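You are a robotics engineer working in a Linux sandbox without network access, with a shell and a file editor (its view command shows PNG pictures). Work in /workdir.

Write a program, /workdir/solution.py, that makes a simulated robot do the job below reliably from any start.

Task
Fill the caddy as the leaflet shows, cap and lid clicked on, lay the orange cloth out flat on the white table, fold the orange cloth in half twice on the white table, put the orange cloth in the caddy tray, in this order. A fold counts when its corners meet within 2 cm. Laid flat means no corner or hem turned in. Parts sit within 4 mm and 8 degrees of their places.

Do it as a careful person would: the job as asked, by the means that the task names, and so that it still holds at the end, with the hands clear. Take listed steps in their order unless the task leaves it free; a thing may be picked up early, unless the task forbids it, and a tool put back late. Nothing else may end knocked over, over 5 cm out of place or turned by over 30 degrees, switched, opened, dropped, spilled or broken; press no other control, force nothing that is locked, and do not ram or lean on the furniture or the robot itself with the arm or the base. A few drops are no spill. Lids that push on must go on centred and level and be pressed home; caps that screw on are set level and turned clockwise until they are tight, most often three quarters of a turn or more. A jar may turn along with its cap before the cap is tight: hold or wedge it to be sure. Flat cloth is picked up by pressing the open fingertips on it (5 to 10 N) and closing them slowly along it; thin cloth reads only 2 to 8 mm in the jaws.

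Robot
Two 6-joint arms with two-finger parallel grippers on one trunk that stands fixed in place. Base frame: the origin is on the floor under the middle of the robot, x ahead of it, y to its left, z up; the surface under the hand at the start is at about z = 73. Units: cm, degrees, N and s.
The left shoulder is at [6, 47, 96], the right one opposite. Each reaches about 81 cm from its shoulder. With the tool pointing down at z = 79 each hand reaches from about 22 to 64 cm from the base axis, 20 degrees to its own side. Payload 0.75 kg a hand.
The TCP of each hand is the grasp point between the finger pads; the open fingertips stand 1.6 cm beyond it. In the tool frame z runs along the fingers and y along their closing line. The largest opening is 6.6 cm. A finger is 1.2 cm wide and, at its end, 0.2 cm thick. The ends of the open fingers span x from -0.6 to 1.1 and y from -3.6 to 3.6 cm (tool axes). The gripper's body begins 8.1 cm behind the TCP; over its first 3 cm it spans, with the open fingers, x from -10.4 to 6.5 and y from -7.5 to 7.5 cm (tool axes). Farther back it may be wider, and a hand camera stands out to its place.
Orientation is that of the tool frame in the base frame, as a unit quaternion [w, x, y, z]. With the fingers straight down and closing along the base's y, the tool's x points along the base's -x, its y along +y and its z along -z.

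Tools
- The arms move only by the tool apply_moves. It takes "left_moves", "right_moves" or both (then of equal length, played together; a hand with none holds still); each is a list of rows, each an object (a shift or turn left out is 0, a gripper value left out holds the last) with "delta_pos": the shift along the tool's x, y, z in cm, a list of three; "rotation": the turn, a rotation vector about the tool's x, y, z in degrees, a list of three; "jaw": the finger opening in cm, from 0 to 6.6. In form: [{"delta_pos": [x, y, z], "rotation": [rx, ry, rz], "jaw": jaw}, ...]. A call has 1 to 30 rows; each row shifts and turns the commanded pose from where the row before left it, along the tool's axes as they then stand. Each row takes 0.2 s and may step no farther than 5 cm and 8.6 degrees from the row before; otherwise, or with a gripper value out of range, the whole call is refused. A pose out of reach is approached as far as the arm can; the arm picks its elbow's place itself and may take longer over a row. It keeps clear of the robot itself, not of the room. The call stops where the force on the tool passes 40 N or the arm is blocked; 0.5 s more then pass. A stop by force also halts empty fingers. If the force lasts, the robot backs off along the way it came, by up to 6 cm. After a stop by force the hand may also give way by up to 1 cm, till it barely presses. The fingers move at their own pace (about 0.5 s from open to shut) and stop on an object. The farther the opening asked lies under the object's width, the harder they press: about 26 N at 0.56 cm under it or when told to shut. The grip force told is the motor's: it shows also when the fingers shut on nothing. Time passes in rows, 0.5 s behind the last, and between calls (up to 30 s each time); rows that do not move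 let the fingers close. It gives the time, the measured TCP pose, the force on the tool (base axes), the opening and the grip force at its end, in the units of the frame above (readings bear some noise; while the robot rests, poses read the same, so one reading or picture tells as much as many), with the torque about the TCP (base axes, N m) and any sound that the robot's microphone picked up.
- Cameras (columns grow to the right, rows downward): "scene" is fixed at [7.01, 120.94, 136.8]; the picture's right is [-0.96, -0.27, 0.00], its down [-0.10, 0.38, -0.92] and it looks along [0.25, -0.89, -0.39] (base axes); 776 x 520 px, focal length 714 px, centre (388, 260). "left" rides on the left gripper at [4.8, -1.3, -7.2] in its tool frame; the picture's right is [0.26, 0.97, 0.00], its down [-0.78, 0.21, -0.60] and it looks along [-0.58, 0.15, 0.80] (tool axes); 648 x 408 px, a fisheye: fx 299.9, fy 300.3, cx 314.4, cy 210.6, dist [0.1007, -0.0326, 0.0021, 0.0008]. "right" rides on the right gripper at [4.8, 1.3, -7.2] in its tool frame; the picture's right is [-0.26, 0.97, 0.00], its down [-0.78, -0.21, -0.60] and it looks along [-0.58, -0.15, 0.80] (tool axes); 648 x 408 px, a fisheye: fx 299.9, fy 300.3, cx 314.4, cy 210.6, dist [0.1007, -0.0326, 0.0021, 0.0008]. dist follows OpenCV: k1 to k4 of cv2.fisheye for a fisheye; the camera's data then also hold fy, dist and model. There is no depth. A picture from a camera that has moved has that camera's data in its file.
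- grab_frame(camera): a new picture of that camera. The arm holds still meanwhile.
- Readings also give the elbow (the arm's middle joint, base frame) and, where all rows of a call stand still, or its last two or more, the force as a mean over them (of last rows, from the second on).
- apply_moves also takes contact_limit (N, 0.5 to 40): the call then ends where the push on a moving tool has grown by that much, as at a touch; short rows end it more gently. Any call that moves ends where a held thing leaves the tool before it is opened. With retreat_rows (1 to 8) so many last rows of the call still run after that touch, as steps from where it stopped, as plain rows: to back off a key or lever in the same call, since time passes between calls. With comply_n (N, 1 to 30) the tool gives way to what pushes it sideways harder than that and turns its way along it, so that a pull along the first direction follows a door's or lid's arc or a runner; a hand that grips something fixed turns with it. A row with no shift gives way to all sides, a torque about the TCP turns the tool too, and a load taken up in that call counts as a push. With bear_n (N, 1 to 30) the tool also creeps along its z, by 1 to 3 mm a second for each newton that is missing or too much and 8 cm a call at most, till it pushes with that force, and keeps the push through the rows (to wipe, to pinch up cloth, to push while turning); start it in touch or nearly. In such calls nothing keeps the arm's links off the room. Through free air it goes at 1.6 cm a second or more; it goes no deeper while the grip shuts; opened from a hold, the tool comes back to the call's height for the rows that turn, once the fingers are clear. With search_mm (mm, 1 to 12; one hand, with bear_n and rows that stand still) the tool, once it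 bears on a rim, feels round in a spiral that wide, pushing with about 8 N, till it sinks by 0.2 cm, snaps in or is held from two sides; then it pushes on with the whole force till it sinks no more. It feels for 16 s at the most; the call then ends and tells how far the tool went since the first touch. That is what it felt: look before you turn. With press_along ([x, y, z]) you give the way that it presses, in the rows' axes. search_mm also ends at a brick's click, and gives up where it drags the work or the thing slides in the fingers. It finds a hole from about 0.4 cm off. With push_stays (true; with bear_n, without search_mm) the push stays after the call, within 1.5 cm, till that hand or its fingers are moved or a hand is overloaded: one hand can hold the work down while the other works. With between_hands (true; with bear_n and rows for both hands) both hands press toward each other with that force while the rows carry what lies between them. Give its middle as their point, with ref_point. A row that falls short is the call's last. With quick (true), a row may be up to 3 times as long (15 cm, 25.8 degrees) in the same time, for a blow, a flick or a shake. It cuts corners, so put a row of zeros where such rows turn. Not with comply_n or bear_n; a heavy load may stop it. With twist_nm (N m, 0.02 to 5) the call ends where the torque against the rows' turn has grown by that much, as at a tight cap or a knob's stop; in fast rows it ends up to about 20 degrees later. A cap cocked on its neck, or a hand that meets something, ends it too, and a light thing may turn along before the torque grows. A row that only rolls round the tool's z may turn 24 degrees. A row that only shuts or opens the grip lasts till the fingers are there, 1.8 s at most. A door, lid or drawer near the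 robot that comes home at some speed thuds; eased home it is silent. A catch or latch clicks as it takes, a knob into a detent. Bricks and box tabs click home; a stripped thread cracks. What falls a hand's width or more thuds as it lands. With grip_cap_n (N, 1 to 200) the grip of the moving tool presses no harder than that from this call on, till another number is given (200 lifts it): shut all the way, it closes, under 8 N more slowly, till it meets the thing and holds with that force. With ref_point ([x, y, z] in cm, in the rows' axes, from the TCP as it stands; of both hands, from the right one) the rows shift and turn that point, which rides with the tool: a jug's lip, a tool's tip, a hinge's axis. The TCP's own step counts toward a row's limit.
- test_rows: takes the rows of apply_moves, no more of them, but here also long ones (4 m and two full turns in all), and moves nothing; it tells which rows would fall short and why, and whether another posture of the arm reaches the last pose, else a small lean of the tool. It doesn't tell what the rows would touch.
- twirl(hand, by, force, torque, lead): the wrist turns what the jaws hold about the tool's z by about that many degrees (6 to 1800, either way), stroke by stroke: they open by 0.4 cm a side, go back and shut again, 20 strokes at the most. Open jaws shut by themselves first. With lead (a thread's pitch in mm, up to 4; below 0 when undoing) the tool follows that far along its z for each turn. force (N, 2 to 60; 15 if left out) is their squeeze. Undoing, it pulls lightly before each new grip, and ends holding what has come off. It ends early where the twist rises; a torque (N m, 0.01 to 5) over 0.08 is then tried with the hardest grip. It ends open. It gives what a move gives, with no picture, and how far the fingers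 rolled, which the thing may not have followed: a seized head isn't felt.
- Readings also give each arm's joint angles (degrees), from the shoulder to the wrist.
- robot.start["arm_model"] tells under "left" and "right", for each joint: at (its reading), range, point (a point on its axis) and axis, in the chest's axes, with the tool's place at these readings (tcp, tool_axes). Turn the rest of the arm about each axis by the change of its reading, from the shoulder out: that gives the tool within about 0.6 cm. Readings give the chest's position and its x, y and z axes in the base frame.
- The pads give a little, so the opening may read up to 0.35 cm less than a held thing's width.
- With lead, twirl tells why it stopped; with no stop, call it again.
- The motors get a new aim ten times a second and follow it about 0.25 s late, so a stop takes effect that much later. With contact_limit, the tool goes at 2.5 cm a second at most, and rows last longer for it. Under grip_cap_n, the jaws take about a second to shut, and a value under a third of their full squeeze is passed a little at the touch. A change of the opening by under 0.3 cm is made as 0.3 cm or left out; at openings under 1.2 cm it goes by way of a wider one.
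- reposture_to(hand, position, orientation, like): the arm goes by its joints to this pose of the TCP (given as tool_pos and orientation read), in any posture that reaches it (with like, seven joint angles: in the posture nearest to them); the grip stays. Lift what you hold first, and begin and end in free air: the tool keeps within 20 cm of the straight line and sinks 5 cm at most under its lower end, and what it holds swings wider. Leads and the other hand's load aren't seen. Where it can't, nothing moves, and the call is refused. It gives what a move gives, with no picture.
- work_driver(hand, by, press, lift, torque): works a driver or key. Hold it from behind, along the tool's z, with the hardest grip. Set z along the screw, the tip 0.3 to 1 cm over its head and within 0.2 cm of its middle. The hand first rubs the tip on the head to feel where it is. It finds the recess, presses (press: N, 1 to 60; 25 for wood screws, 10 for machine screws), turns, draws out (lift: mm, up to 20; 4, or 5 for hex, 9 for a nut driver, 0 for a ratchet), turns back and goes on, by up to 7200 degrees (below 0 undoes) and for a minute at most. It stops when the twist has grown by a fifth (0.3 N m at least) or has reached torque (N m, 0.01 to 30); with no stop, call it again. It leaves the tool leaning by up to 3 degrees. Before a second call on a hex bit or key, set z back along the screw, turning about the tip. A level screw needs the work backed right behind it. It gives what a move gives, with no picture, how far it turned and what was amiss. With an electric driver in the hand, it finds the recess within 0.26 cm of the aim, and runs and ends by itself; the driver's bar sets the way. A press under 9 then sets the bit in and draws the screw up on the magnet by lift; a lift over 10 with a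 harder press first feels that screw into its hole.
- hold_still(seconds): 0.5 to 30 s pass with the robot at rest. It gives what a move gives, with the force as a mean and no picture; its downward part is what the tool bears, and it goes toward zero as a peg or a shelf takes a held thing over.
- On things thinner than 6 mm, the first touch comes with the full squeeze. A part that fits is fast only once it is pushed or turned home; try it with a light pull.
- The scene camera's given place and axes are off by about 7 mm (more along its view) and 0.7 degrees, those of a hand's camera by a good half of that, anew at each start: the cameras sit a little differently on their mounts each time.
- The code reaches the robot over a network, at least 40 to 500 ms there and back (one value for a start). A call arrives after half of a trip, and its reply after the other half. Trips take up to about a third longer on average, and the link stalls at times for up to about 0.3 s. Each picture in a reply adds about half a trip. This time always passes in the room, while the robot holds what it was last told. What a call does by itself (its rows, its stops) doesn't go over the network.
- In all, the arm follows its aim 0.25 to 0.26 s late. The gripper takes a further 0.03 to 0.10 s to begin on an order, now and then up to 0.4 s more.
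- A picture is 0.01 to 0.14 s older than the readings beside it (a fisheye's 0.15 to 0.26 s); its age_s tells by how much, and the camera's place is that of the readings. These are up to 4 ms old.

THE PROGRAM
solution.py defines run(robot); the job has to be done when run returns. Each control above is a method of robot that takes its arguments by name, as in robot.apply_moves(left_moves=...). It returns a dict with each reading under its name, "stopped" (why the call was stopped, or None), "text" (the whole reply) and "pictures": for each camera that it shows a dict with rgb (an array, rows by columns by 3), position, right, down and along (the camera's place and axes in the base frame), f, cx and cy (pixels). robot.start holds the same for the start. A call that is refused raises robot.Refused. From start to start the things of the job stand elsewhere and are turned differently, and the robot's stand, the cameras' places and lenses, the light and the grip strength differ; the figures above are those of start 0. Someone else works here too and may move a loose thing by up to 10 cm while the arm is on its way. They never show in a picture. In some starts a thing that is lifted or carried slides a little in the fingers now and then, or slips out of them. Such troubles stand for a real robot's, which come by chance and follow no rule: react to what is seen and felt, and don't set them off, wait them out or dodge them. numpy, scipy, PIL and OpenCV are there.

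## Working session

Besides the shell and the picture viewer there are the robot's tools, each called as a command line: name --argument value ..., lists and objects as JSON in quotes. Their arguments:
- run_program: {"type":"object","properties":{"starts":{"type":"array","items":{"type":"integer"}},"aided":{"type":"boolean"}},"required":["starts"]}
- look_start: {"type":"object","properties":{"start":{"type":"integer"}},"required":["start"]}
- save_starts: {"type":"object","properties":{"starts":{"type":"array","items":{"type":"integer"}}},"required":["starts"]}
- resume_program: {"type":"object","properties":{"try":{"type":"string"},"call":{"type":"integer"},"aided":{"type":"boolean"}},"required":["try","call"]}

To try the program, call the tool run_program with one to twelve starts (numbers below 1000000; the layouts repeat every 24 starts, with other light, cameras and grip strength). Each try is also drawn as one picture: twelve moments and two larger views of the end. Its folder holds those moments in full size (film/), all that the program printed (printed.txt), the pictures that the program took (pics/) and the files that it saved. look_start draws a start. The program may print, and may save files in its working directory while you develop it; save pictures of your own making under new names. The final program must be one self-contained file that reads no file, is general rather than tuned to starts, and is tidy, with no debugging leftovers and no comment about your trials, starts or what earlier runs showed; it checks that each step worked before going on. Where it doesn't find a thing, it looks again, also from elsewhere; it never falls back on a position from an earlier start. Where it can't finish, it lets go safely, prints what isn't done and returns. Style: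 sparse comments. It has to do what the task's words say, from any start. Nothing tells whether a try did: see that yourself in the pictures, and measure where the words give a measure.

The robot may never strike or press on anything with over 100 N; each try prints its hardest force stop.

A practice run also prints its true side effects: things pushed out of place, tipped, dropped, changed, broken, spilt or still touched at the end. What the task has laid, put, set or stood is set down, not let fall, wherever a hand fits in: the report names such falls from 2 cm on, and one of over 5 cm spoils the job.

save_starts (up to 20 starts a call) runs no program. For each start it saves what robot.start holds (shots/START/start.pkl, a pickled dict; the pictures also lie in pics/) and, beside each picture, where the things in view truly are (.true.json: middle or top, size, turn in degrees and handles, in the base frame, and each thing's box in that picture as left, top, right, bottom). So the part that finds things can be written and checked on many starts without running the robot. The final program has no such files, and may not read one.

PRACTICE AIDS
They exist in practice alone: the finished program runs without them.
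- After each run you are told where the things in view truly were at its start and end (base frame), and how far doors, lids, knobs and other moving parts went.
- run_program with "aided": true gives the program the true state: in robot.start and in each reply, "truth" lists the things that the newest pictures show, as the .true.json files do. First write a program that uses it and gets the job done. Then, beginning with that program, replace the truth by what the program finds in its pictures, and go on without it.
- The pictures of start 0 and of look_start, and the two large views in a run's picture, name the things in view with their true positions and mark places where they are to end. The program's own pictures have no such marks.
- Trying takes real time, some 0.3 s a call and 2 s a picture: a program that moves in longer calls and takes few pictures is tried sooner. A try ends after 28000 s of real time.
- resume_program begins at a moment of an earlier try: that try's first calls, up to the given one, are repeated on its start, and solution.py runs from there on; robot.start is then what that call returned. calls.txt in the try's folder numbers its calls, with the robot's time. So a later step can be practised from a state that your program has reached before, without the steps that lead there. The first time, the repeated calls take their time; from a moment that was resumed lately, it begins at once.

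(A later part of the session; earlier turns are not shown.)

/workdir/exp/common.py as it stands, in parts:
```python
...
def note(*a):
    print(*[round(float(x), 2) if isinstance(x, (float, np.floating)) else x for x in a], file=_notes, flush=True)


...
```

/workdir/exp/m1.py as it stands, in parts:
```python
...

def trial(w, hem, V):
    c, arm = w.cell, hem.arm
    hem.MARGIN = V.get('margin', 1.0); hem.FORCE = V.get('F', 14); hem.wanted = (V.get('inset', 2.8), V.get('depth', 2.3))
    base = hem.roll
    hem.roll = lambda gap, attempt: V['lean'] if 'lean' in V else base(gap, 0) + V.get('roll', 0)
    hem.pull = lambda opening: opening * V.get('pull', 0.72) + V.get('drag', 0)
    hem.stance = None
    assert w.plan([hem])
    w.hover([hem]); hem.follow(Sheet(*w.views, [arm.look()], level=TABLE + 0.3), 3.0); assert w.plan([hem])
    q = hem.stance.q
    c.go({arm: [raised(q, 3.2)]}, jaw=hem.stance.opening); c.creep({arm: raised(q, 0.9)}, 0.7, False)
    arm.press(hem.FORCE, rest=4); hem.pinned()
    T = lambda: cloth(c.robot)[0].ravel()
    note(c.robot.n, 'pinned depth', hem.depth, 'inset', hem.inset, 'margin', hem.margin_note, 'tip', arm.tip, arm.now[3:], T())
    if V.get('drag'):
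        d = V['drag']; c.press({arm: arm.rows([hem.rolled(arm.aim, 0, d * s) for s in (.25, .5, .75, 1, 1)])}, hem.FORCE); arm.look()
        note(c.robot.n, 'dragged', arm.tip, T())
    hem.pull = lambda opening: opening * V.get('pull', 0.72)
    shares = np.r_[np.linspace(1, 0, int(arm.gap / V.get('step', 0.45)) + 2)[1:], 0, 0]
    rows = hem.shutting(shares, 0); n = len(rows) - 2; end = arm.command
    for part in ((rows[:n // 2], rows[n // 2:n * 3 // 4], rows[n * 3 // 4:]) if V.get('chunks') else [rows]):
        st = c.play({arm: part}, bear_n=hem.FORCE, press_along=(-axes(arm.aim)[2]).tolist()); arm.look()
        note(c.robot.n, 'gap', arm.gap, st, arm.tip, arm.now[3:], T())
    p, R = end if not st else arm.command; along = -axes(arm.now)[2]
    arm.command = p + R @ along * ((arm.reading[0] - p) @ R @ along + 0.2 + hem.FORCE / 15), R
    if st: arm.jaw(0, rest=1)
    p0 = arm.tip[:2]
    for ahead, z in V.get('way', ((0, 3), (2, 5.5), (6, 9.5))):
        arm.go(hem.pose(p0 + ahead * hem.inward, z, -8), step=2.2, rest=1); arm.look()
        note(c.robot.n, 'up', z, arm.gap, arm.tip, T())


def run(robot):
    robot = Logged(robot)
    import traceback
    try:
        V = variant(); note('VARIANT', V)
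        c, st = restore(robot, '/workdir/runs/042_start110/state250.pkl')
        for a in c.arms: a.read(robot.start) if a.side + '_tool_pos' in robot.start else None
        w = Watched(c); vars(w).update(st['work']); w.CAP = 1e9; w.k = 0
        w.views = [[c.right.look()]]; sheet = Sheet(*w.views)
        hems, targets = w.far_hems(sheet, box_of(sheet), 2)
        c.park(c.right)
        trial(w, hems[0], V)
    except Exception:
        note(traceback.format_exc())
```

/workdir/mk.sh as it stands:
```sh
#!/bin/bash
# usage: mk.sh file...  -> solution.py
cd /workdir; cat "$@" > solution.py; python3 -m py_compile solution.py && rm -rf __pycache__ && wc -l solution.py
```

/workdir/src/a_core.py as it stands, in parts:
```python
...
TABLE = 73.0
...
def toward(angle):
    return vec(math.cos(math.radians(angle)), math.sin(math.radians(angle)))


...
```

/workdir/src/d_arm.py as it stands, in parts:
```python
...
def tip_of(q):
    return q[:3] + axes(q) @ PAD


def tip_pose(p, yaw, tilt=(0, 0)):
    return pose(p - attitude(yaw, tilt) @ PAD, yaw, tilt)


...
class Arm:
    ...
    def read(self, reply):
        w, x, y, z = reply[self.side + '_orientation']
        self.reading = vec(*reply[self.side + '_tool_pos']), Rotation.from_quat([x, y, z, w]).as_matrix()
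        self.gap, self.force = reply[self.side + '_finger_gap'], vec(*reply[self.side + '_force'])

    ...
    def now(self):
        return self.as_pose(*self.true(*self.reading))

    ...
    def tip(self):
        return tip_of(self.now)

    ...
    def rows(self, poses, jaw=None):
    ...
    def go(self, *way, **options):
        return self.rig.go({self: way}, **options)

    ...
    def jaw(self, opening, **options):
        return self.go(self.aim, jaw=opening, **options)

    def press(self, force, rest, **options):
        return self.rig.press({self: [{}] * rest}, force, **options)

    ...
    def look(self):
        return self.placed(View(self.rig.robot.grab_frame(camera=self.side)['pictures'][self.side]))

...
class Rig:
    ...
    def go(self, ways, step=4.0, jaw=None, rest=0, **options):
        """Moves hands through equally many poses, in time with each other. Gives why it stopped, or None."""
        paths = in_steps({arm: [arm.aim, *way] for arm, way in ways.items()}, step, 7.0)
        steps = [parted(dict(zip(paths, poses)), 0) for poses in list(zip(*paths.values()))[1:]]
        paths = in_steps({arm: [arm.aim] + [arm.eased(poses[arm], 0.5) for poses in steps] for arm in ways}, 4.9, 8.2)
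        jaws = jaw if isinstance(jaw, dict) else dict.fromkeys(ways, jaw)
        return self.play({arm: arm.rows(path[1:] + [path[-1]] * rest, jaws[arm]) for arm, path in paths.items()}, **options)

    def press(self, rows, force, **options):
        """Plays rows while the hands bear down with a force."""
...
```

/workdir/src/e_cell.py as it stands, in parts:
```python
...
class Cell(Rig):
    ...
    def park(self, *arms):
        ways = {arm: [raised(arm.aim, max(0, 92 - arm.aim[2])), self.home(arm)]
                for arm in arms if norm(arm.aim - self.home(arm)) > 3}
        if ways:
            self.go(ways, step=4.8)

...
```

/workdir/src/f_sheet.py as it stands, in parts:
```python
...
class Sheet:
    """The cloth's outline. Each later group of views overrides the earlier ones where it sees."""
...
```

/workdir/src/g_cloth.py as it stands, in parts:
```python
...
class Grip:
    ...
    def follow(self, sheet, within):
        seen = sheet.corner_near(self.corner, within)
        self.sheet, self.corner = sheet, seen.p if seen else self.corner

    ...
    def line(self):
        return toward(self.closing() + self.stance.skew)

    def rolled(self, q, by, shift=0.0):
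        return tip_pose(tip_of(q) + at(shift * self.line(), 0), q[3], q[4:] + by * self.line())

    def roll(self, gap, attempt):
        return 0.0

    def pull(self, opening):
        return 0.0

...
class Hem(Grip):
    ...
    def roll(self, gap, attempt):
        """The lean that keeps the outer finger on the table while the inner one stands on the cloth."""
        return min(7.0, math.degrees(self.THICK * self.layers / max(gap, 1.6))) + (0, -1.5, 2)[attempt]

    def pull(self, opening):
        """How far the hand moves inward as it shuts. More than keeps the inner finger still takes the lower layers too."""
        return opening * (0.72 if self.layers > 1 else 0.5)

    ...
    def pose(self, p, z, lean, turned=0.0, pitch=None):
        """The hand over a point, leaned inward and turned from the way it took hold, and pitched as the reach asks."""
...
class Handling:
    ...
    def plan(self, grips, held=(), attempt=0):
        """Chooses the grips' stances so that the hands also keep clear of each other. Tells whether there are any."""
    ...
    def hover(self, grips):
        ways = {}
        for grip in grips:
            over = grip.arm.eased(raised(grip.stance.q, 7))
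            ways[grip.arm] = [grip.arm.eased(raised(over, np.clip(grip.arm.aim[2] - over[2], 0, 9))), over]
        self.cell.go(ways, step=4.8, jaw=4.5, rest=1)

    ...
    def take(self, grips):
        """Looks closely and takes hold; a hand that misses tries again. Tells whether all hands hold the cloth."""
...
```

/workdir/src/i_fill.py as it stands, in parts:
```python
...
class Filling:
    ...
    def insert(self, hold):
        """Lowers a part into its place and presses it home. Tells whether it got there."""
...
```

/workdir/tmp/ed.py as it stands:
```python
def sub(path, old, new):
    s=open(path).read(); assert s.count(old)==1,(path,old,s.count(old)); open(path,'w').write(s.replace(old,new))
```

View /workdir/tmp/m.png

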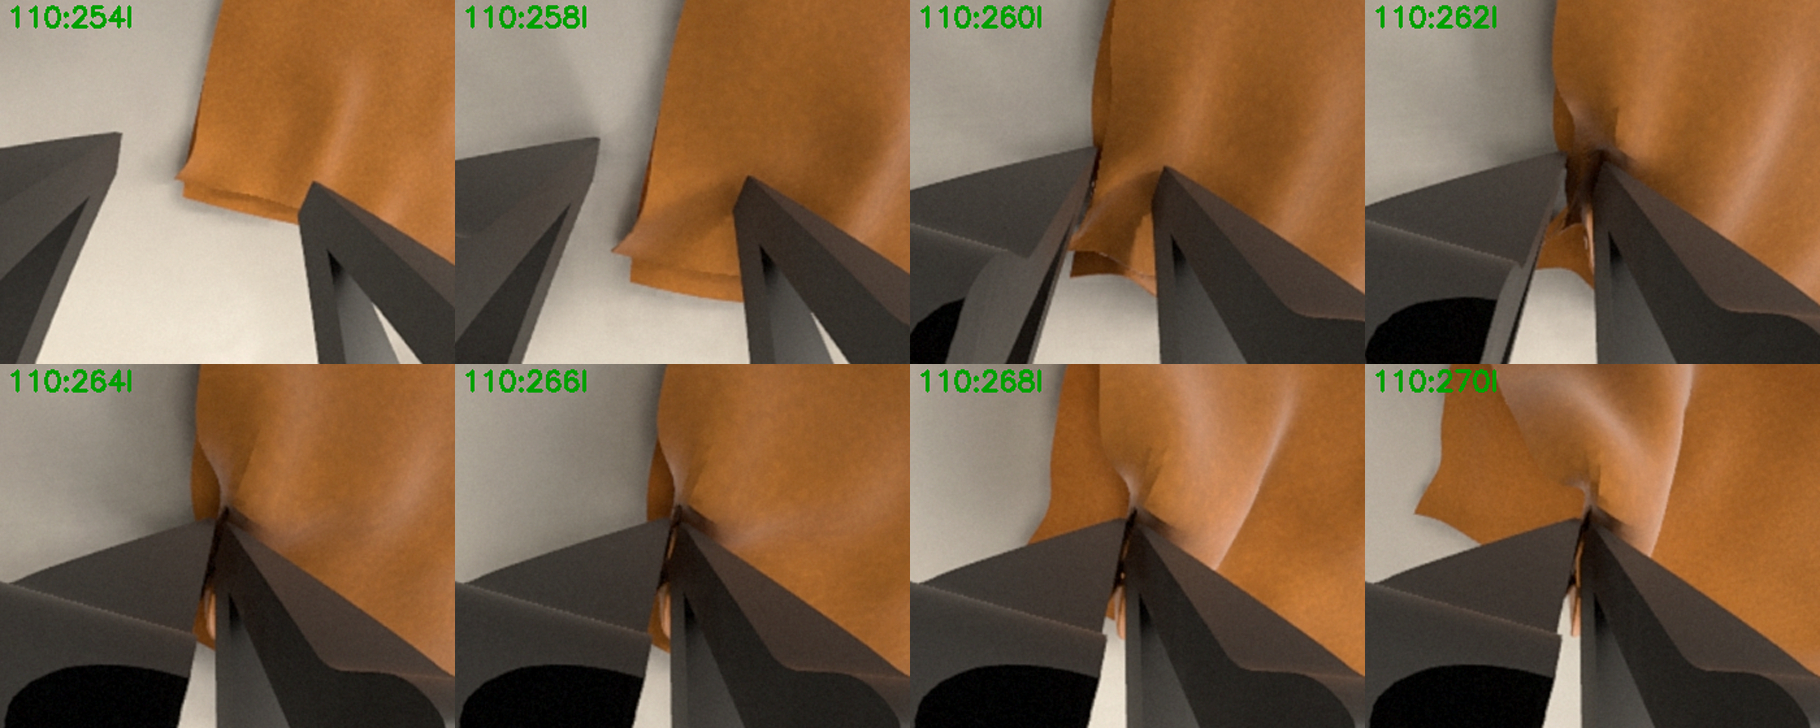

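```bash
cd /workdir; python - <<'EOF'
import sys; sys.path.insert(0,'tmp')
from ed import sub
sub('exp/m1.py',"""V['lean'] if 'lean' in V else base(gap, 0) + V.get('roll', 0)""","""min(V.get('most', 16), math.degrees(V['h'] / max(gap, 0.1))) if 'h' in V else base(gap, 0)""")
s=open('exp/m1.py').read()
a=s.index("    rows = hem.shutting"); b=s.index("    if st: arm.jaw")
s=s[:a]+'''    q, gap = arm.aim, arm.gap; n = len(shares) - 2
    actual = (arm.now[4:] - hem.stance.pitch * toward(hem.stance.q[3])) @ hem.line()
    poses = [hem.rolled(q, hem.roll(gap * s, 0) + hem.DEFLECTION * (1 - s) - actual, hem.pull(gap) * (1 - s)) for s in shares]
    for part in ((slice(0, n // 2), slice(n // 2, None)) if V.get('chunks') else [slice(0, None)]):
        st = c.press({arm: [dict(r, jaw=float(gap * s)) for r, s in zip(arm.rows(poses[part]), shares[part])]}, hem.FORCE); arm.look()
        note(c.robot.n, 'gap', arm.gap, st and st[:20], arm.tip, arm.now[3:], T())
'''+s[b:]
s=s.replace("((0, 3), (2, 5.5), (6, 9.5))","((0.5, 3.5), (6, 9.5))")
open('exp/m1.py','w').write(s)
EOF
cat > tmp/variants.json <<'EOF'
[{"chunks":1,"h":0.32},{"chunks":1,"h":0.45,"most":20},{"chunks":1,"h":0.32,"F":7},{"chunks":1,"h":0.4,"depth":3.3,"F":10}]
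EOF
./mk.sh src/[a-i]_*.py exp/common.py exp/clothlog.py exp/m1.py
```

```text
2302 solution.py
```

resume_program --try "042_start110" --call 250 --aided true

```text
start 110: the program ran to its end; ended at 461 s after 16 calls; force stops 0; side effects: screen cloth is still touched; picture: runs/044_start110/film.png
truly, at the start (base frame, cm): screen spray middle [31.9, -19.6, 77.8], turned -31.0 degrees; dust brush middle [31.0, -25.7, 79.1], turned -80.0 degrees; putty tin middle [28.5, -33.4, 74.8], turned 37.0 degrees; spray cap middle [34.3, -1.8, 74.5], turned -115.0 degrees; putty lid middle [29.2, -9.1, 73.6], turned 106.0 degrees; orange cloth middle [47.6, -1.9, 74.8], its own corners [[37.0, 0.9, 73.5], [41.5, -3.6, 73.1], [55.2, -8.8, 73.1], [48.1, 4.7, 74.6]], 24% lying open; white table top [56.8, 28.0, 73.0], turned -90.0 degrees; caddy tray top [45.3, -25.0, 73.6], turned -90.0 degrees; brush stand middle [31.0, -25.7, 74.2], turned -80.0 degrees; cleaning caddy middle [48.2, -25.0, 74.8], turned -90.0 degrees
truly, at the end (base frame, cm): screen spray middle [57.5, -18.7, 78.4], turned -114.0 degrees; dust brush middle [57.7, -24.7, 79.1], turned -85.0 degrees; putty tin middle [57.7, -30.5, 75.4], turned -64.0 degrees; spray cap middle [57.5, -18.7, 82.3], turned -118.0 degrees; putty lid middle [57.7, -30.5, 77.1], turned 47.0 degrees; orange cloth middle [38.1, 1.9, 73.7], its own corners [[45.5, 8.7, 80.3], [25.0, 7.1, 73.3], [24.2, 6.2, 73.5], [50.5, 10.0, 73.5]], 49% lying open; white table top [56.8, 28.0, 73.0], turned -90.0 degrees; brush stand middle [31.1, -25.8, 74.2], turned -80.0 degrees; leaflet middle [75.6, -4.4, 86.3], turned -88.0 degrees; cleaning caddy middle [48.2, -24.8, 74.8], turned -90.0 degrees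; green t-shirt middle [50.2, 49.1, 76.5], its own corners (two of the hem, then the upper outer ends) [[52.6, 43.1, 73.1], [47.9, 48.2, 73.1], [51.2, 59.9, 73.1], [54.1, 51.6, 73.1]], the middle of its top edge [52.4, 50.7, 80.7], 17% lying open
```

resume_program --try "042_start110" --call 250 --aided true

```text
start 110: the program ran to its end; ended at 463 s after 17 calls; force stops 0; side effects: none; picture: runs/045_start110/film.png
truly, at the start (base frame, cm): screen spray middle [31.9, -19.6, 77.8], turned -31.0 degrees; dust brush middle [31.0, -25.7, 79.1], turned -80.0 degrees; putty tin middle [28.5, -33.4, 74.8], turned 37.0 degrees; spray cap middle [34.3, -1.8, 74.5], turned -115.0 degrees; putty lid middle [29.2, -9.1, 73.6], turned 106.0 degrees; orange cloth middle [47.6, -1.9, 74.8], its own corners [[37.0, 0.9, 73.5], [41.5, -3.6, 73.1], [55.2, -8.8, 73.1], [48.1, 4.7, 74.6]], 24% lying open; white table top [56.8, 28.0, 73.0], turned -90.0 degrees; caddy tray top [45.3, -25.0, 73.6], turned -90.0 degrees; brush stand middle [31.0, -25.7, 74.2], turned -80.0 degrees; cleaning caddy middle [48.2, -25.0, 74.8], turned -90.0 degrees
truly, at the end (base frame, cm): screen spray middle [57.5, -18.7, 78.4], turned -114.0 degrees; putty tin middle [57.7, -30.5, 75.4], turned -64.0 degrees; spray cap middle [57.5, -18.7, 82.3], turned -118.0 degrees; putty lid middle [57.7, -30.5, 77.1], turned 47.0 degrees; orange cloth middle [38.4, 1.9, 73.2], its own corners [[51.1, 9.5, 73.2], [25.0, 7.0, 73.3], [24.1, 6.2, 73.5], [50.5, 9.9, 73.2]], 50% lying open; white table top [56.8, 28.0, 73.0], turned -90.0 degrees; brush stand middle [31.1, -25.8, 74.2], turned -80.0 degrees; leaflet middle [75.6, -4.4, 86.3], turned -88.0 degrees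; cleaning caddy middle [48.2, -24.8, 74.8], turned -90.0 degrees; green t-shirt middle [50.2, 49.1, 76.5], its own corners (two of the hem, then the upper outer ends) [[52.6, 43.1, 73.1], [47.9, 48.2, 73.1], [51.2, 59.9, 73.1], [54.1, 51.6, 73.1]], the middle of its top edge [52.4, 50.7, 80.7], 17% lying open
```

resume_program --try "042_start110" --call 250 --aided true

```text
start 110: the program ran to its end; ended at 461 s after 16 calls; force stops 0; side effects: screen cloth is still touched; picture: runs/046_start110/film.png
truly, at the start (base frame, cm): screen spray middle [31.9, -19.6, 77.8], turned -31.0 degrees; dust brush middle [31.0, -25.7, 79.1], turned -80.0 degrees; putty tin middle [28.5, -33.4, 74.8], turned 37.0 degrees; spray cap middle [34.3, -1.8, 74.5], turned -115.0 degrees; putty lid middle [29.2, -9.1, 73.6], turned 106.0 degrees; orange cloth middle [47.6, -1.9, 74.8], its own corners [[37.0, 0.9, 73.5], [41.5, -3.6, 73.1], [55.2, -8.8, 73.1], [48.1, 4.7, 74.6]], 24% lying open; white table top [56.8, 28.0, 73.0], turned -90.0 degrees; caddy tray top [45.3, -25.0, 73.6], turned -90.0 degrees; brush stand middle [31.0, -25.7, 74.2], turned -80.0 degrees; cleaning caddy middle [48.2, -25.0, 74.8], turned -90.0 degrees
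truly, at the end (base frame, cm): screen spray middle [57.5, -18.7, 78.4], turned -114.0 degrees; dust brush middle [57.7, -24.7, 79.1], turned -85.0 degrees; putty tin middle [57.7, -30.5, 75.4], turned -64.0 degrees; spray cap middle [57.5, -18.7, 82.3], turned -118.0 degrees; putty lid middle [57.7, -30.5, 77.1], turned 47.0 degrees; orange cloth middle [37.6, 2.0, 74.2], its own corners [[44.7, 8.3, 81.5], [24.9, 7.0, 73.3], [24.1, 6.2, 73.5], [50.2, 9.9, 73.3]], 47% lying open; white table top [56.8, 28.0, 73.0], turned -90.0 degrees; caddy tray top [45.3, -24.8, 73.6], turned -90.0 degrees; brush stand middle [31.1, -25.8, 74.2], turned -80.0 degrees; leaflet middle [75.6, -4.4, 86.3], turned -88.0 degrees; cleaning caddy middle [48.2, -24.8, 74.8], turned -90.0 degrees; green t-shirt middle [50.2, 49.1, 76.5], its own corners (two of the hem, then the upper outer ends) [[52.6, 43.1, 73.1], [47.9, 48.2, 73.1], [51.2, 59.9, 73.1], [54.1, 51.6, 73.1]], the middle of its top edge [52.4, 50.7, 80.7], 17% lying open
```

resume_program --try "042_start110" --call 250 --aided true

```text
start 110: the program ran to its end; ended at 461 s after 16 calls; force stops 0; side effects: screen cloth is still touched; picture: runs/047_start110/film.png
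truly, at the start (base frame, cm): screen spray middle [31.9, -19.6, 77.8], turned -31.0 degrees; dust brush middle [31.0, -25.7, 79.1], turned -80.0 degrees; putty tin middle [28.5, -33.4, 74.8], turned 37.0 degrees; spray cap middle [34.3, -1.8, 74.5], turned -115.0 degrees; putty lid middle [29.2, -9.1, 73.6], turned 106.0 degrees; orange cloth middle [47.6, -1.9, 74.8], its own corners [[37.0, 0.9, 73.5], [41.5, -3.6, 73.1], [55.2, -8.8, 73.1], [48.1, 4.7, 74.6]], 24% lying open; white table top [56.8, 28.0, 73.0], turned -90.0 degrees; caddy tray top [45.3, -25.0, 73.6], turned -90.0 degrees; brush stand middle [31.0, -25.7, 74.2], turned -80.0 degrees; cleaning caddy middle [48.2, -25.0, 74.8], turned -90.0 degrees
truly, at the end (base frame, cm): screen spray middle [57.5, -18.7, 78.4], turned -114.0 degrees; dust brush middle [57.7, -24.7, 79.1], turned -85.0 degrees; putty tin middle [57.7, -30.5, 75.4], turned -64.0 degrees; spray cap middle [57.5, -18.7, 82.3], turned -118.0 degrees; putty lid middle [57.7, -30.5, 77.1], turned 47.0 degrees; orange cloth middle [37.6, 2.0, 73.9], its own corners [[43.9, 8.7, 81.4], [24.8, 7.0, 73.3], [24.1, 6.2, 73.5], [49.9, 9.8, 73.2]], 47% lying open; white table top [56.8, 28.0, 73.0], turned -90.0 degrees; caddy tray top [45.3, -24.8, 73.6], turned -90.0 degrees; brush stand middle [31.1, -25.8, 74.2], turned -80.0 degrees; cleaning caddy middle [48.2, -24.8, 74.8], turned -90.0 degrees; leaflet middle [75.6, -4.4, 86.3], turned -88.0 degrees; green t-shirt middle [50.2, 49.1, 76.5], its own corners (two of the hem, then the upper outer ends) [[52.6, 43.1, 73.1], [47.9, 48.2, 73.1], [51.2, 59.9, 73.1], [54.1, 51.6, 73.1]], the middle of its top edge [52.4, 50.7, 80.7], 17% lying open
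```

```bash
cd /workdir; cat runs/04[4-7]*/notes.txt | cut -c1-200;  python tmp/mr.py 5 1.05 150,20,500,300 04{4,5,6,7}_start110:258-272
```

```text
VARIANT {'chunks': 1, 'h': 0.32}
258 pinned depth 2.07 inset 3.04 margin 1.25 tip [50.86  6.57 73.05] [ 97.13  -3.25 -17.29] [51.5  9.1 73.2 25.   7.  73.3 24.1  6.2 73.5 50.9  9.7 73.3]
260 gap 1.78 None [51.33  6.66 73.04] [ 98.    -7.02 -19.15] [51.9  9.2 73.1 25.   7.1 73.3 24.2  6.2 73.5 51.1  9.7 73.2]
262 gap 0.17 None [50.83  6.71 72.93] [ 98.36 -12.8  -20.7 ] [51.1  9.3 73.2 25.   7.1 73.3 24.2  6.2 73.5 50.3  9.6 73.5]
264 up 3.5 0.11 [50.07  6.81 73.96] [51.2  9.  74.  25.   7.1 73.3 24.2  6.2 73.5 50.7  9.6 73.2]
266 up 9.5 0.11 [44.78  6.15 80.11] [45.5  8.7 80.3 25.   7.1 73.3 24.2  6.2 73.5 50.5 10.  73.5]
VARIANT {'chunks': 1, 'h': 0.45, 'most': 20}
259 pinned depth 2.0 inset 2.88 margin 1.25 tip [50.77  6.68 73.19] [ 96.43  -4.6  -25.8 ] [51.5  9.1 73.2 25.   7.  73.3 24.1  6.2 73.5 50.9  9.7 73.3]
261 gap 1.72 None [51.34  6.87 73.21] [ 96.84 -10.87 -28.21] [51.6  9.2 73.1 25.   7.  73.3 24.1  6.2 73.5 50.9  9.7 73.2]
263 gap 0.0 None [51.26  7.02 72.95] [ 98.16 -14.76 -29.66] [51.2  9.4 73.2 25.   7.  73.3 24.1  6.2 73.5 50.7  9.8 73.2]
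265 up 3.5 0.0 [50.53  7.13 73.95] [51.1  9.5 73.2 25.   7.  73.3 24.1  6.2 73.5 50.5  9.9 73.2]
267 up 9.5 0.0 [45.3   6.42 80.17] [51.1  9.5 73.2 25.   7.  73.3 24.1  6.2 73.5 50.5  9.9 73.2]
VARIANT {'chunks': 1, 'h': 0.32, 'F': 7}
258 pinned depth 2.26 inset 2.97 margin 1.1 tip [50.64  6.65 73.07] [ 97.14  -3.57 -16.97] [51.5  9.1 73.2 25.   7.  73.3 24.1  6.2 73.5 50.9  9.7 73.3]
260 gap 1.82 None [50.57  6.64 73.05] [ 97.33  -7.71 -18.37] [51.6  9.1 73.2 25.   7.  73.3 24.1  6.2 73.5 50.9  9.7 73.3]
262 gap 0.72 None [49.6   6.43 73.02] [ 97.65 -13.75 -19.67] [50.4  8.6 74.5 25.   7.1 73.3 24.1  6.2 73.5 50.1  9.3 73.7]
264 up 3.5 0.2 [48.97  6.77 74.71] [50.1  9.  75.3 24.9  7.  73.3 24.1  6.2 73.5 50.2  9.8 73.3]
266 up 9.5 0.2 [43.66  5.96 80.96] [44.7  8.3 81.5 24.9  7.  73.3 24.1  6.2 73.5 50.2  9.9 73.3]
VARIANT {'chunks': 1, 'h': 0.4, 'depth': 3.3, 'F': 10}
258 pinned depth 3.18 inset 2.93 margin 1.2 tip [50.19  6.64 73.05] [ 97.12  -3.69 -12.8 ] [51.5  9.1 73.2 25.   7.  73.3 24.1  6.2 73.5 50.9  9.7 73.3]
260 gap 2.29 None [50.32  6.62 73.02] [ 98.12  -6.85 -14.88] [51.5  9.1 73.2 25.   7.  73.3 24.1  6.2 73.5 50.9  9.7 73.3]
262 gap 0.6 None [49.27  6.54 72.95] [ 98.69 -13.53 -16.44] [50.   8.8 74.4 25.   7.  73.3 24.1  6.2 73.5 49.4  9.4 73.7]
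264 up 3.5 0.17 [48.52  6.75 74.11] [49.1  9.4 75.2 24.8  7.  73.3 24.1  6.2 73.5 49.9  9.8 73.3]
266 up 9.5 0.17 [43.32  5.95 80.41] [43.9  8.7 81.4 24.8  7.  73.3 24.1  6.2 73.5 49.9  9.8 73.2]
```

View /workdir/tmp/m.png

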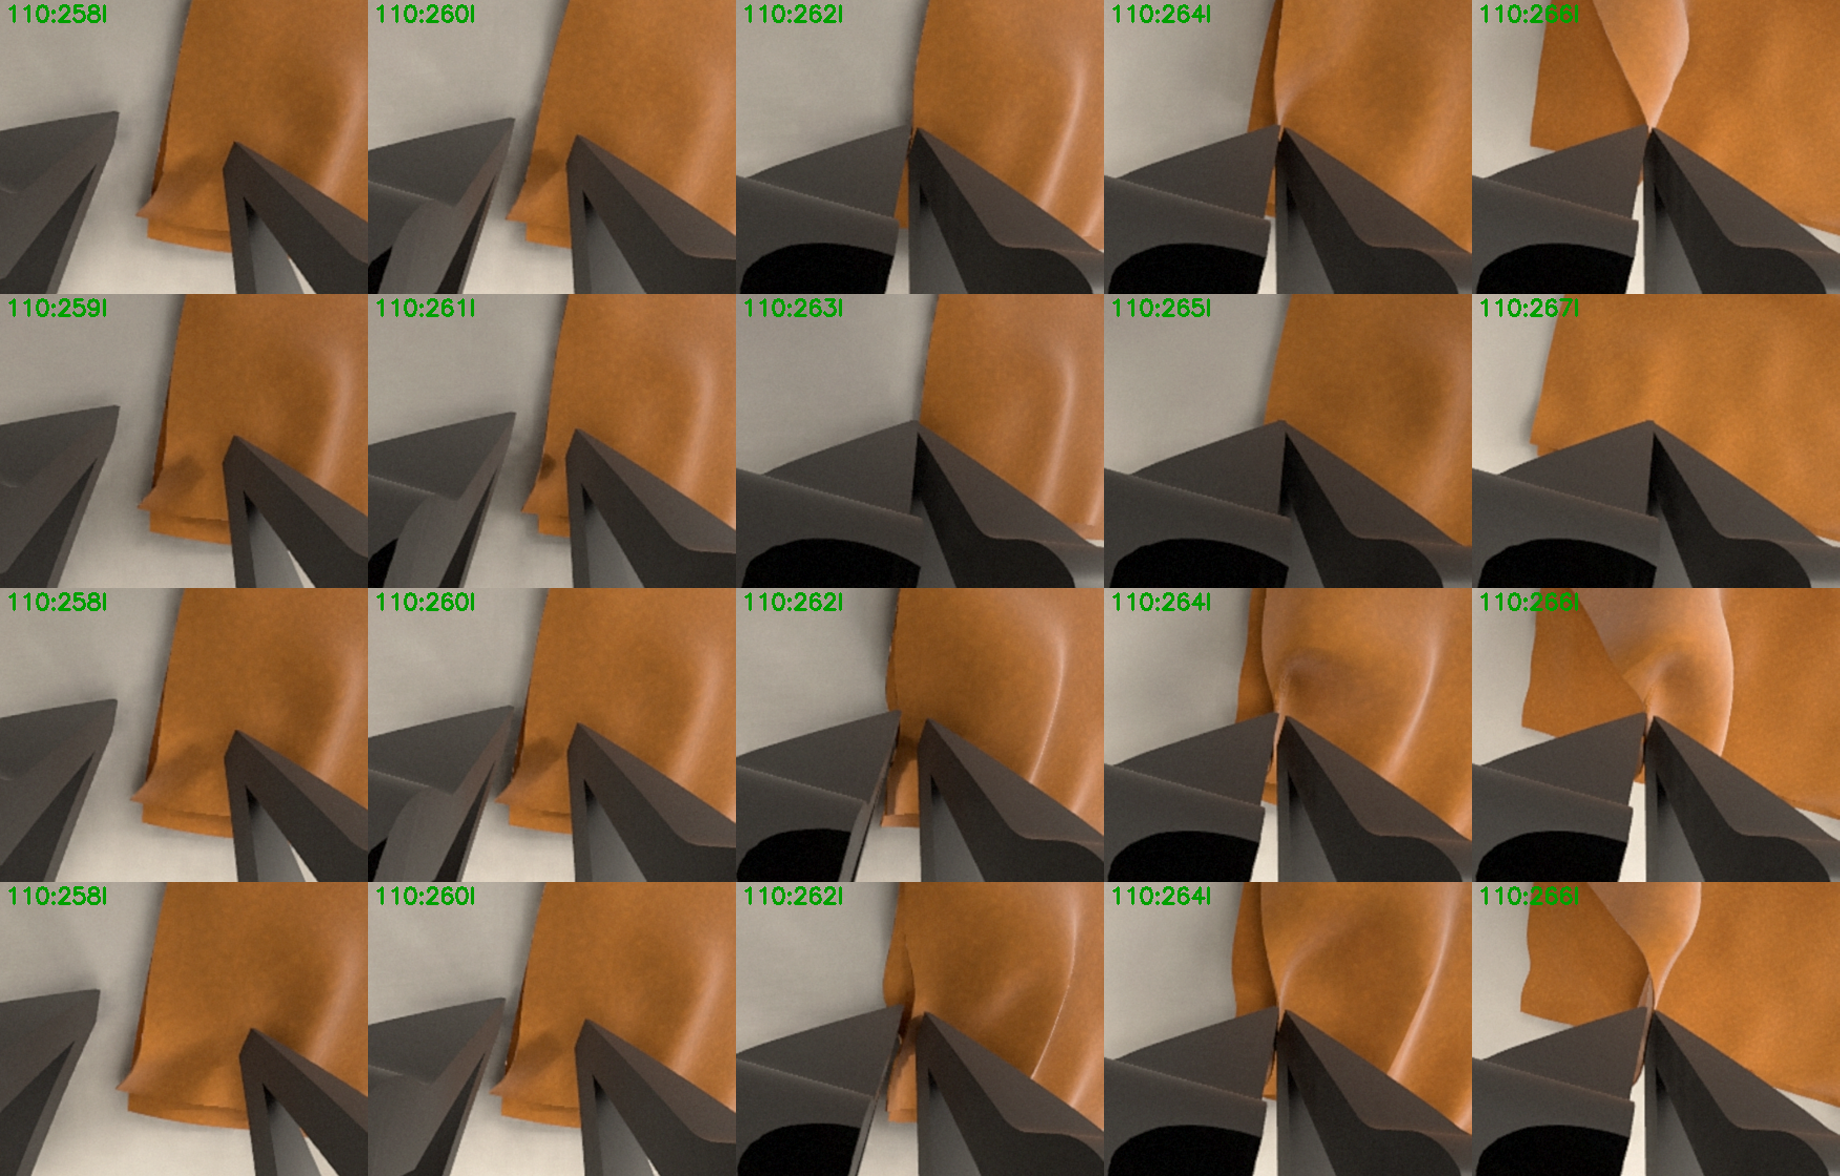

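```bash
cd /workdir; python - <<'EOF'
import sys; sys.path.insert(0,'tmp')
from ed import sub
sub('exp/m1.py',"""        c.park(c.right)
        trial(w, hems[0], V)""","""        held = []
        if 'spine' in V:
            r = hems[1]; r.wanted = (V.get('rinset', 1.7), 2.3); r.stance = None; hems[0].stance = None; w.plan(hems)
            assert w.take([r]); held = [r]; ahead, aside, z = V['spine']
            c.right.go(r.pose(c.right.tip[:2] + ahead * r.inward + aside * r.along, z, -5, pitch=r.stance.pitch), step=1.5, rest=1)
            note(robot.n, 'spine', c.right.gap, c.right.tip, c.right.now[3:])
        else: c.park(c.right)
        trial(w, hems[0], V, held)""")
sub('exp/m1.py',"def trial(w, hem, V):","def trial(w, hem, V, held):")
sub('exp/m1.py',"    assert w.plan([hem])\n    w.hover([hem]); hem.follow(Sheet(*w.views, [arm.look()], level=TABLE + 0.3), 3.0); assert w.plan([hem])",
"    assert w.plan([hem], held)\n    w.hover([hem]); hem.follow(Sheet(*w.views, [arm.look()], level=TABLE + 0.3), 3.0); assert w.plan([hem], held)")
sub('exp/m1.py',"((0.5, 3.5), (6, 9.5))","((3, 8),)")
EOF
cat > tmp/variants.json <<'EOF'
[{"chunks":1,"depth":4.6,"pull":0.6,"margin":0.8},{"chunks":1,"spine":[1,0,6],"h":0.25,"most":10,"F":10,"depth":2.6,"inset":3.3},{"chunks":1,"spine":[3,0,7],"depth":3.2,"F":10,"inset":3.3}]
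EOF
./mk.sh src/[a-i]_*.py exp/common.py exp/clothlog.py exp/m1.py; grep -h "Hem l" runs/04[01]_*/notes.txt runs/039*/notes.txt | cut -c1-200
```

```text
2308 solution.py
114   Hem l 0 corner [53.5 17.9] off [-0.3 -0.6  0.1] yaw -88 skew 0 pitch 0 op 3.35 depth 2.5 inset 2.76 level -0.04 margin 0.85 GAP 0.16
167   Hem l 0 corner [51.2  8.8] off [-0.8 -0.8  0.3] yaw 97 skew 0 pitch -16 op 3.5 depth 2.72 inset 3.05 level 0.05 margin 0.55 GAP 0.28
119   Hem l 0 corner [53.2 18.4] off [-0.5 -0.5  0.1] yaw -88 skew 0 pitch 0 op 3.35 depth 2.64 inset 2.8 level -0.03 margin 0.65 GAP 0.16
```

resume_program --try "042_start110" --call 250 --aided true

```text
start 110: the program ran to its end; ended at 461 s after 14 calls; force stops 0; side effects: screen cloth is still touched; picture: runs/048_start110/film.png
truly, at the start (base frame, cm): screen spray middle [31.9, -19.6, 77.8], turned -31.0 degrees; dust brush middle [31.0, -25.7, 79.1], turned -80.0 degrees; putty tin middle [28.5, -33.4, 74.8], turned 37.0 degrees; spray cap middle [34.3, -1.8, 74.5], turned -115.0 degrees; putty lid middle [29.2, -9.1, 73.6], turned 106.0 degrees; orange cloth middle [47.6, -1.9, 74.8], its own corners [[37.0, 0.9, 73.5], [41.5, -3.6, 73.1], [55.2, -8.8, 73.1], [48.1, 4.7, 74.6]], 24% lying open; white table top [56.8, 28.0, 73.0], turned -90.0 degrees; caddy tray top [45.3, -25.0, 73.6], turned -90.0 degrees; brush stand middle [31.0, -25.7, 74.2], turned -80.0 degrees; cleaning caddy middle [48.2, -25.0, 74.8], turned -90.0 degrees
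truly, at the end (base frame, cm): screen spray middle [57.5, -18.7, 78.4], turned -114.0 degrees; dust brush middle [57.7, -24.7, 79.1], turned -85.0 degrees; putty tin middle [57.7, -30.5, 75.4], turned -64.0 degrees; spray cap middle [57.5, -18.7, 82.3], turned -118.0 degrees; putty lid middle [57.7, -30.5, 77.1], turned 47.0 degrees; orange cloth middle [38.6, 2.4, 73.9], its own corners [[45.5, 8.7, 78.9], [26.3, 8.0, 73.3], [25.7, 7.3, 73.5], [47.4, 10.6, 73.1]], 45% lying open; white table top [56.8, 28.0, 73.0], turned -90.0 degrees; brush stand middle [31.1, -25.8, 74.2], turned -80.0 degrees; leaflet middle [75.6, -4.4, 86.3], turned -88.0 degrees; cleaning caddy middle [48.2, -24.8, 74.8], turned -90.0 degrees; green t-shirt middle [50.2, 49.1, 76.5], its own corners (two of the hem, then the upper outer ends) [[52.6, 43.1, 73.1], [47.9, 48.2, 73.1], [51.2, 59.9, 73.1], [54.1, 51.6, 73.1]], the middle of its top edge [52.4, 50.7, 80.7], 17% lying open
```

resume_program --try "042_start110" --call 250 --aided true

```text
start 110: the program ran to its end; ended at 454 s after 9 calls; force stops 0; side effects: screen cloth is still touched; picture: runs/049_start110/film.png
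truly, at the start (base frame, cm): screen spray middle [31.9, -19.6, 77.8], turned -31.0 degrees; dust brush middle [31.0, -25.7, 79.1], turned -80.0 degrees; putty tin middle [28.5, -33.4, 74.8], turned 37.0 degrees; spray cap middle [34.3, -1.8, 74.5], turned -115.0 degrees; putty lid middle [29.2, -9.1, 73.6], turned 106.0 degrees; orange cloth middle [47.6, -1.9, 74.8], its own corners [[37.0, 0.9, 73.5], [41.5, -3.6, 73.1], [55.2, -8.8, 73.1], [48.1, 4.7, 74.6]], 24% lying open; white table top [56.8, 28.0, 73.0], turned -90.0 degrees; caddy tray top [45.3, -25.0, 73.6], turned -90.0 degrees; brush stand middle [31.0, -25.7, 74.2], turned -80.0 degrees; cleaning caddy middle [48.2, -25.0, 74.8], turned -90.0 degrees
truly, at the end (base frame, cm): screen spray middle [57.5, -18.7, 78.4], turned -114.0 degrees; dust brush middle [57.7, -24.7, 79.1], turned -85.0 degrees; putty tin middle [57.7, -30.5, 75.4], turned -64.0 degrees; spray cap middle [57.5, -18.7, 82.3], turned -118.0 degrees; putty lid middle [57.7, -30.5, 77.1], turned 47.0 degrees; orange cloth middle [39.9, 1.3, 73.2], its own corners [[53.2, 8.2, 73.1], [26.6, 6.6, 73.3], [25.7, 5.8, 73.5], [52.4, 8.8, 73.2]], 49% lying open; white table top [56.8, 28.0, 73.0], turned -90.0 degrees; caddy tray top [45.3, -24.8, 73.6], turned -90.0 degrees; cleaning caddy middle [48.2, -24.8, 74.8], turned -90.0 degrees; leaflet middle [75.6, -4.4, 86.3], turned -88.0 degrees; brush stand middle [31.1, -25.8, 74.2], turned -80.0 degrees
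```

resume_program --try "042_start110" --call 250 --aided true

```text
start 110: the program ran to its end; ended at 454 s after 9 calls; force stops 0; side effects: screen cloth is still touched; picture: runs/050_start110/film.png
truly, at the start (base frame, cm): screen spray middle [31.9, -19.6, 77.8], turned -31.0 degrees; dust brush middle [31.0, -25.7, 79.1], turned -80.0 degrees; putty tin middle [28.5, -33.4, 74.8], turned 37.0 degrees; spray cap middle [34.3, -1.8, 74.5], turned -115.0 degrees; putty lid middle [29.2, -9.1, 73.6], turned 106.0 degrees; orange cloth middle [47.6, -1.9, 74.8], its own corners [[37.0, 0.9, 73.5], [41.5, -3.6, 73.1], [55.2, -8.8, 73.1], [48.1, 4.7, 74.6]], 24% lying open; white table top [56.8, 28.0, 73.0], turned -90.0 degrees; caddy tray top [45.3, -25.0, 73.6], turned -90.0 degrees; brush stand middle [31.0, -25.7, 74.2], turned -80.0 degrees; cleaning caddy middle [48.2, -25.0, 74.8], turned -90.0 degrees
truly, at the end (base frame, cm): screen spray middle [57.5, -18.7, 78.4], turned -114.0 degrees; dust brush middle [57.7, -24.7, 79.1], turned -85.0 degrees; putty tin middle [57.7, -30.5, 75.4], turned -64.0 degrees; spray cap middle [57.5, -18.7, 82.3], turned -118.0 degrees; putty lid middle [57.7, -30.5, 77.1], turned 47.0 degrees; orange cloth middle [39.7, 1.3, 73.2], its own corners [[53.1, 8.1, 73.1], [26.4, 6.7, 73.3], [25.6, 5.9, 73.5], [52.4, 8.8, 73.2]], 49% lying open; white table top [56.8, 28.0, 73.0], turned -90.0 degrees; caddy tray top [45.3, -24.8, 73.6], turned -90.0 degrees; cleaning caddy middle [48.2, -24.8, 74.8], turned -90.0 degrees; leaflet middle [75.6, -4.4, 86.3], turned -88.0 degrees; brush stand middle [31.1, -25.8, 74.2], turned -80.0 degrees
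```

```bash
cd /workdir; cat runs/0{48,49,50}*/notes.txt | cut -c1-200;  python tmp/mr.py 5 1.05 150,20,500,300 048_start110:251-282 049_start110:262-290 050_start110:262-290
```

```text
VARIANT {'chunks': 1, 'depth': 4.6, 'pull': 0.6, 'margin': 0.8}
258 pinned depth 4.71 inset 2.84 margin 0.8 tip [49.35  6.78 72.85] [97.63 -1.8  -4.01] [51.5  9.1 73.2 25.   7.  73.3 24.1  6.2 73.5 50.9  9.7 73.3]
260 gap 2.88 None [49.58  6.61 72.82] [98.07 -2.06 -5.94] [51.2  8.7 73.3 26.   7.7 73.3 25.2  6.9 73.5 51.   9.4 73.5]
262 gap 0.88 None [48.51  6.47 72.84] [98.74 -5.7  -7.13] [49.1  8.6 73.4 26.4  8.  73.3 25.7  7.2 73.5 49.1  9.  73.4]
264 up 8 0.71 [45.51  6.37 78.1 ] [45.5  8.7 78.9 26.3  8.  73.3 25.7  7.3 73.5 47.4 10.6 73.1]
VARIANT {'chunks': 1, 'spine': [1, 0, 6], 'h': 0.25, 'most': 10, 'F': 10, 'depth': 2.6, 'inset': 3.3}
259   Hem r 0 corner [53.2 -3.7] off [-0.2  0.6  1.1] yaw -103 skew -20 pitch -24 op 3.6 depth 2.22 inset 2.01 level 0.54 margin 1.05 GAP 0.26
Traceback (most recent call last):
  File "solution.py", line 2302, in run
    assert w.take([r]); held = [r]; ahead, aside, z = V['spine']
           ~~~~~~^^^^^
  File "solution.py", line 1482, in take
    self.note_grasp(grip, attempt)
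    ~~~~~~~~~~~~~~~^^^^^^^^^^^^^^^
  File "solution.py", line 2239, in note_grasp
    cv2.line(self.im, self.f(t + line), self.f(t - line), col, 2); cv2.putText(self.im, '%.2f' % arm.gap, self.f(t + (1.5, 2)), 0, .35, col, 1); self.save()
                      ^^^^^^
AttributeError: 'Watched' object has no attribute 'f'

VARIANT {'chunks': 1, 'spine': [3, 0, 7], 'depth': 3.2, 'F': 10, 'inset': 3.3}
259   Hem r 0 corner [53.2 -3.8] off [-0.4  0.6  1.1] yaw -103 skew -20 pitch -24 op 3.6 depth 2.23 inset 2.02 level 0.54 margin 1.0 GAP 0.22
Traceback (most recent call last):
  File "solution.py", line 2302, in run
    assert w.take([r]); held = [r]; ahead, aside, z = V['spine']
           ~~~~~~^^^^^
  File "solution.py", line 1482, in take
    self.note_grasp(grip, attempt)
    ~~~~~~~~~~~~~~~^^^^^^^^^^^^^^^
  File "solution.py", line 2239, in note_grasp
    cv2.line(self.im, self.f(t + line), self.f(t - line), col, 2); cv2.putText(self.im, '%.2f' % arm.gap, self.f(t + (1.5, 2)), 0, .35, col, 1); self.save()
                      ^^^^^^
AttributeError: 'Watched' object has no attribute 'f'
```

View /workdir/tmp/m.png

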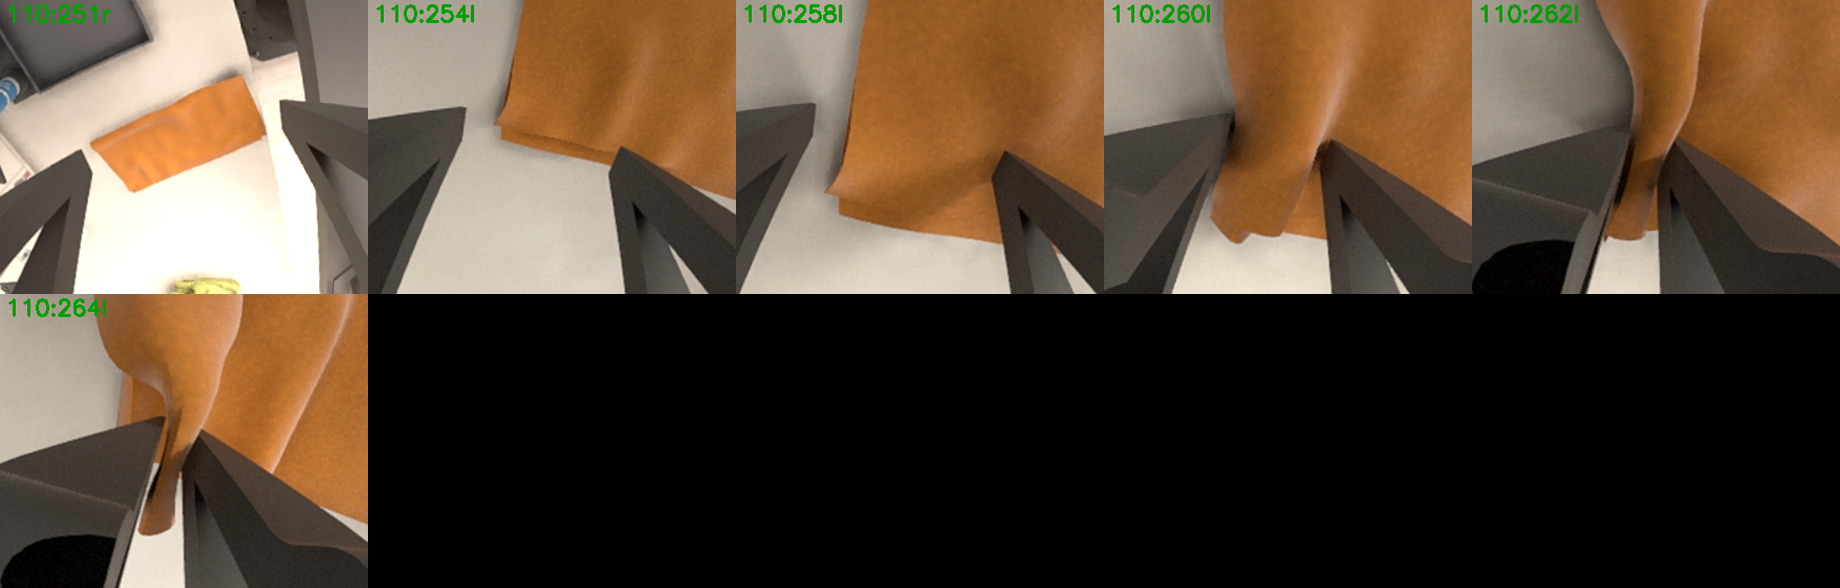

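```bash
cd /workdir; python - <<'EOF'
import sys; sys.path.insert(0,'tmp')
from ed import sub
sub('exp/m1.py',"w.CAP = 1e9; w.k = 0","w.CAP = 1e9; w.k = 0; w.im = np.zeros((9, 9, 3), np.uint8); w.f = lambda p: (0, 0)")
sub('exp/m1.py',"    if st: arm.jaw(0, rest=1)\n","""    if st: arm.jaw(0, rest=1)
    for k in range(V.get('chew', 0)):
        if arm.gap < 0.4: break
        q = arm.aim
        if k % 2 == 0: st = c.press({arm: arm.rows([tip_pose(tip_of(q), q[3] + t, q[4:]) for t in (8, 16, 8, 0, -8, -16, -8, 0, 0)], 0)}, 6)
        else: st = c.press({arm: [{'jaw': 1.4}, {'jaw': 0.0}, {'jaw': 0.0}]}, 6)
        note(c.robot.n, 'chew', k, arm.gap, st and st[:20], arm.tip, T())
        if st: arm.jaw(0, rest=1)
""")
EOF
cat > tmp/variants.json <<'EOF'
[{"depth":4.6,"pull":0.6,"margin":0.8,"chew":4},{"depth":3.5,"pull":0.6,"margin":0.8,"chew":4},{"chunks":1,"spine":[1,0,6],"h":0.25,"most":10,"F":10,"depth":2.6,"inset":3.3,"chew":4}]
EOF
./mk.sh src/[a-i]_*.py exp/common.py exp/clothlog.py exp/m1.py
```

```text
2315 solution.py
```

resume_program --try "042_start110" --call 250 --aided true

```text
start 110: the program ran to its end; ended at 462 s after 13 calls; force stops 0; side effects: screen cloth is still touched; picture: runs/051_start110/film.png
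truly, at the start (base frame, cm): screen spray middle [31.9, -19.6, 77.8], turned -31.0 degrees; dust brush middle [31.0, -25.7, 79.1], turned -80.0 degrees; putty tin middle [28.5, -33.4, 74.8], turned 37.0 degrees; spray cap middle [34.3, -1.8, 74.5], turned -115.0 degrees; putty lid middle [29.2, -9.1, 73.6], turned 106.0 degrees; orange cloth middle [47.6, -1.9, 74.8], its own corners [[37.0, 0.9, 73.5], [41.5, -3.6, 73.1], [55.2, -8.8, 73.1], [48.1, 4.7, 74.6]], 24% lying open; white table top [56.8, 28.0, 73.0], turned -90.0 degrees; caddy tray top [45.3, -25.0, 73.6], turned -90.0 degrees; brush stand middle [31.0, -25.7, 74.2], turned -80.0 degrees; cleaning caddy middle [48.2, -25.0, 74.8], turned -90.0 degrees
truly, at the end (base frame, cm): screen spray middle [57.5, -18.7, 78.4], turned -114.0 degrees; dust brush middle [57.7, -24.7, 79.1], turned -85.0 degrees; putty tin middle [57.7, -30.5, 75.4], turned -64.0 degrees; spray cap middle [57.5, -18.7, 82.3], turned -118.0 degrees; putty lid middle [57.7, -30.5, 77.1], turned 47.0 degrees; orange cloth middle [38.0, 3.2, 75.0], its own corners [[43.7, 8.0, 81.1], [26.6, 8.6, 73.3], [25.9, 7.9, 73.5], [43.7, 8.0, 80.8]], 36% lying open; white table top [56.8, 28.0, 73.0], turned -90.0 degrees; caddy tray top [45.3, -24.8, 73.6], turned -90.0 degrees; brush stand middle [31.1, -25.8, 74.2], turned -80.0 degrees; cleaning caddy middle [48.2, -24.8, 74.8], turned -90.0 degrees; leaflet middle [75.6, -4.4, 86.3], turned -88.0 degrees; green t-shirt middle [50.2, 49.1, 76.5], its own corners (two of the hem, then the upper outer ends) [[52.6, 43.1, 73.1], [47.9, 48.2, 73.1], [51.2, 59.9, 73.1], [54.1, 51.6, 73.1]], the middle of its top edge [52.4, 50.7, 80.7], 17% lying open
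```

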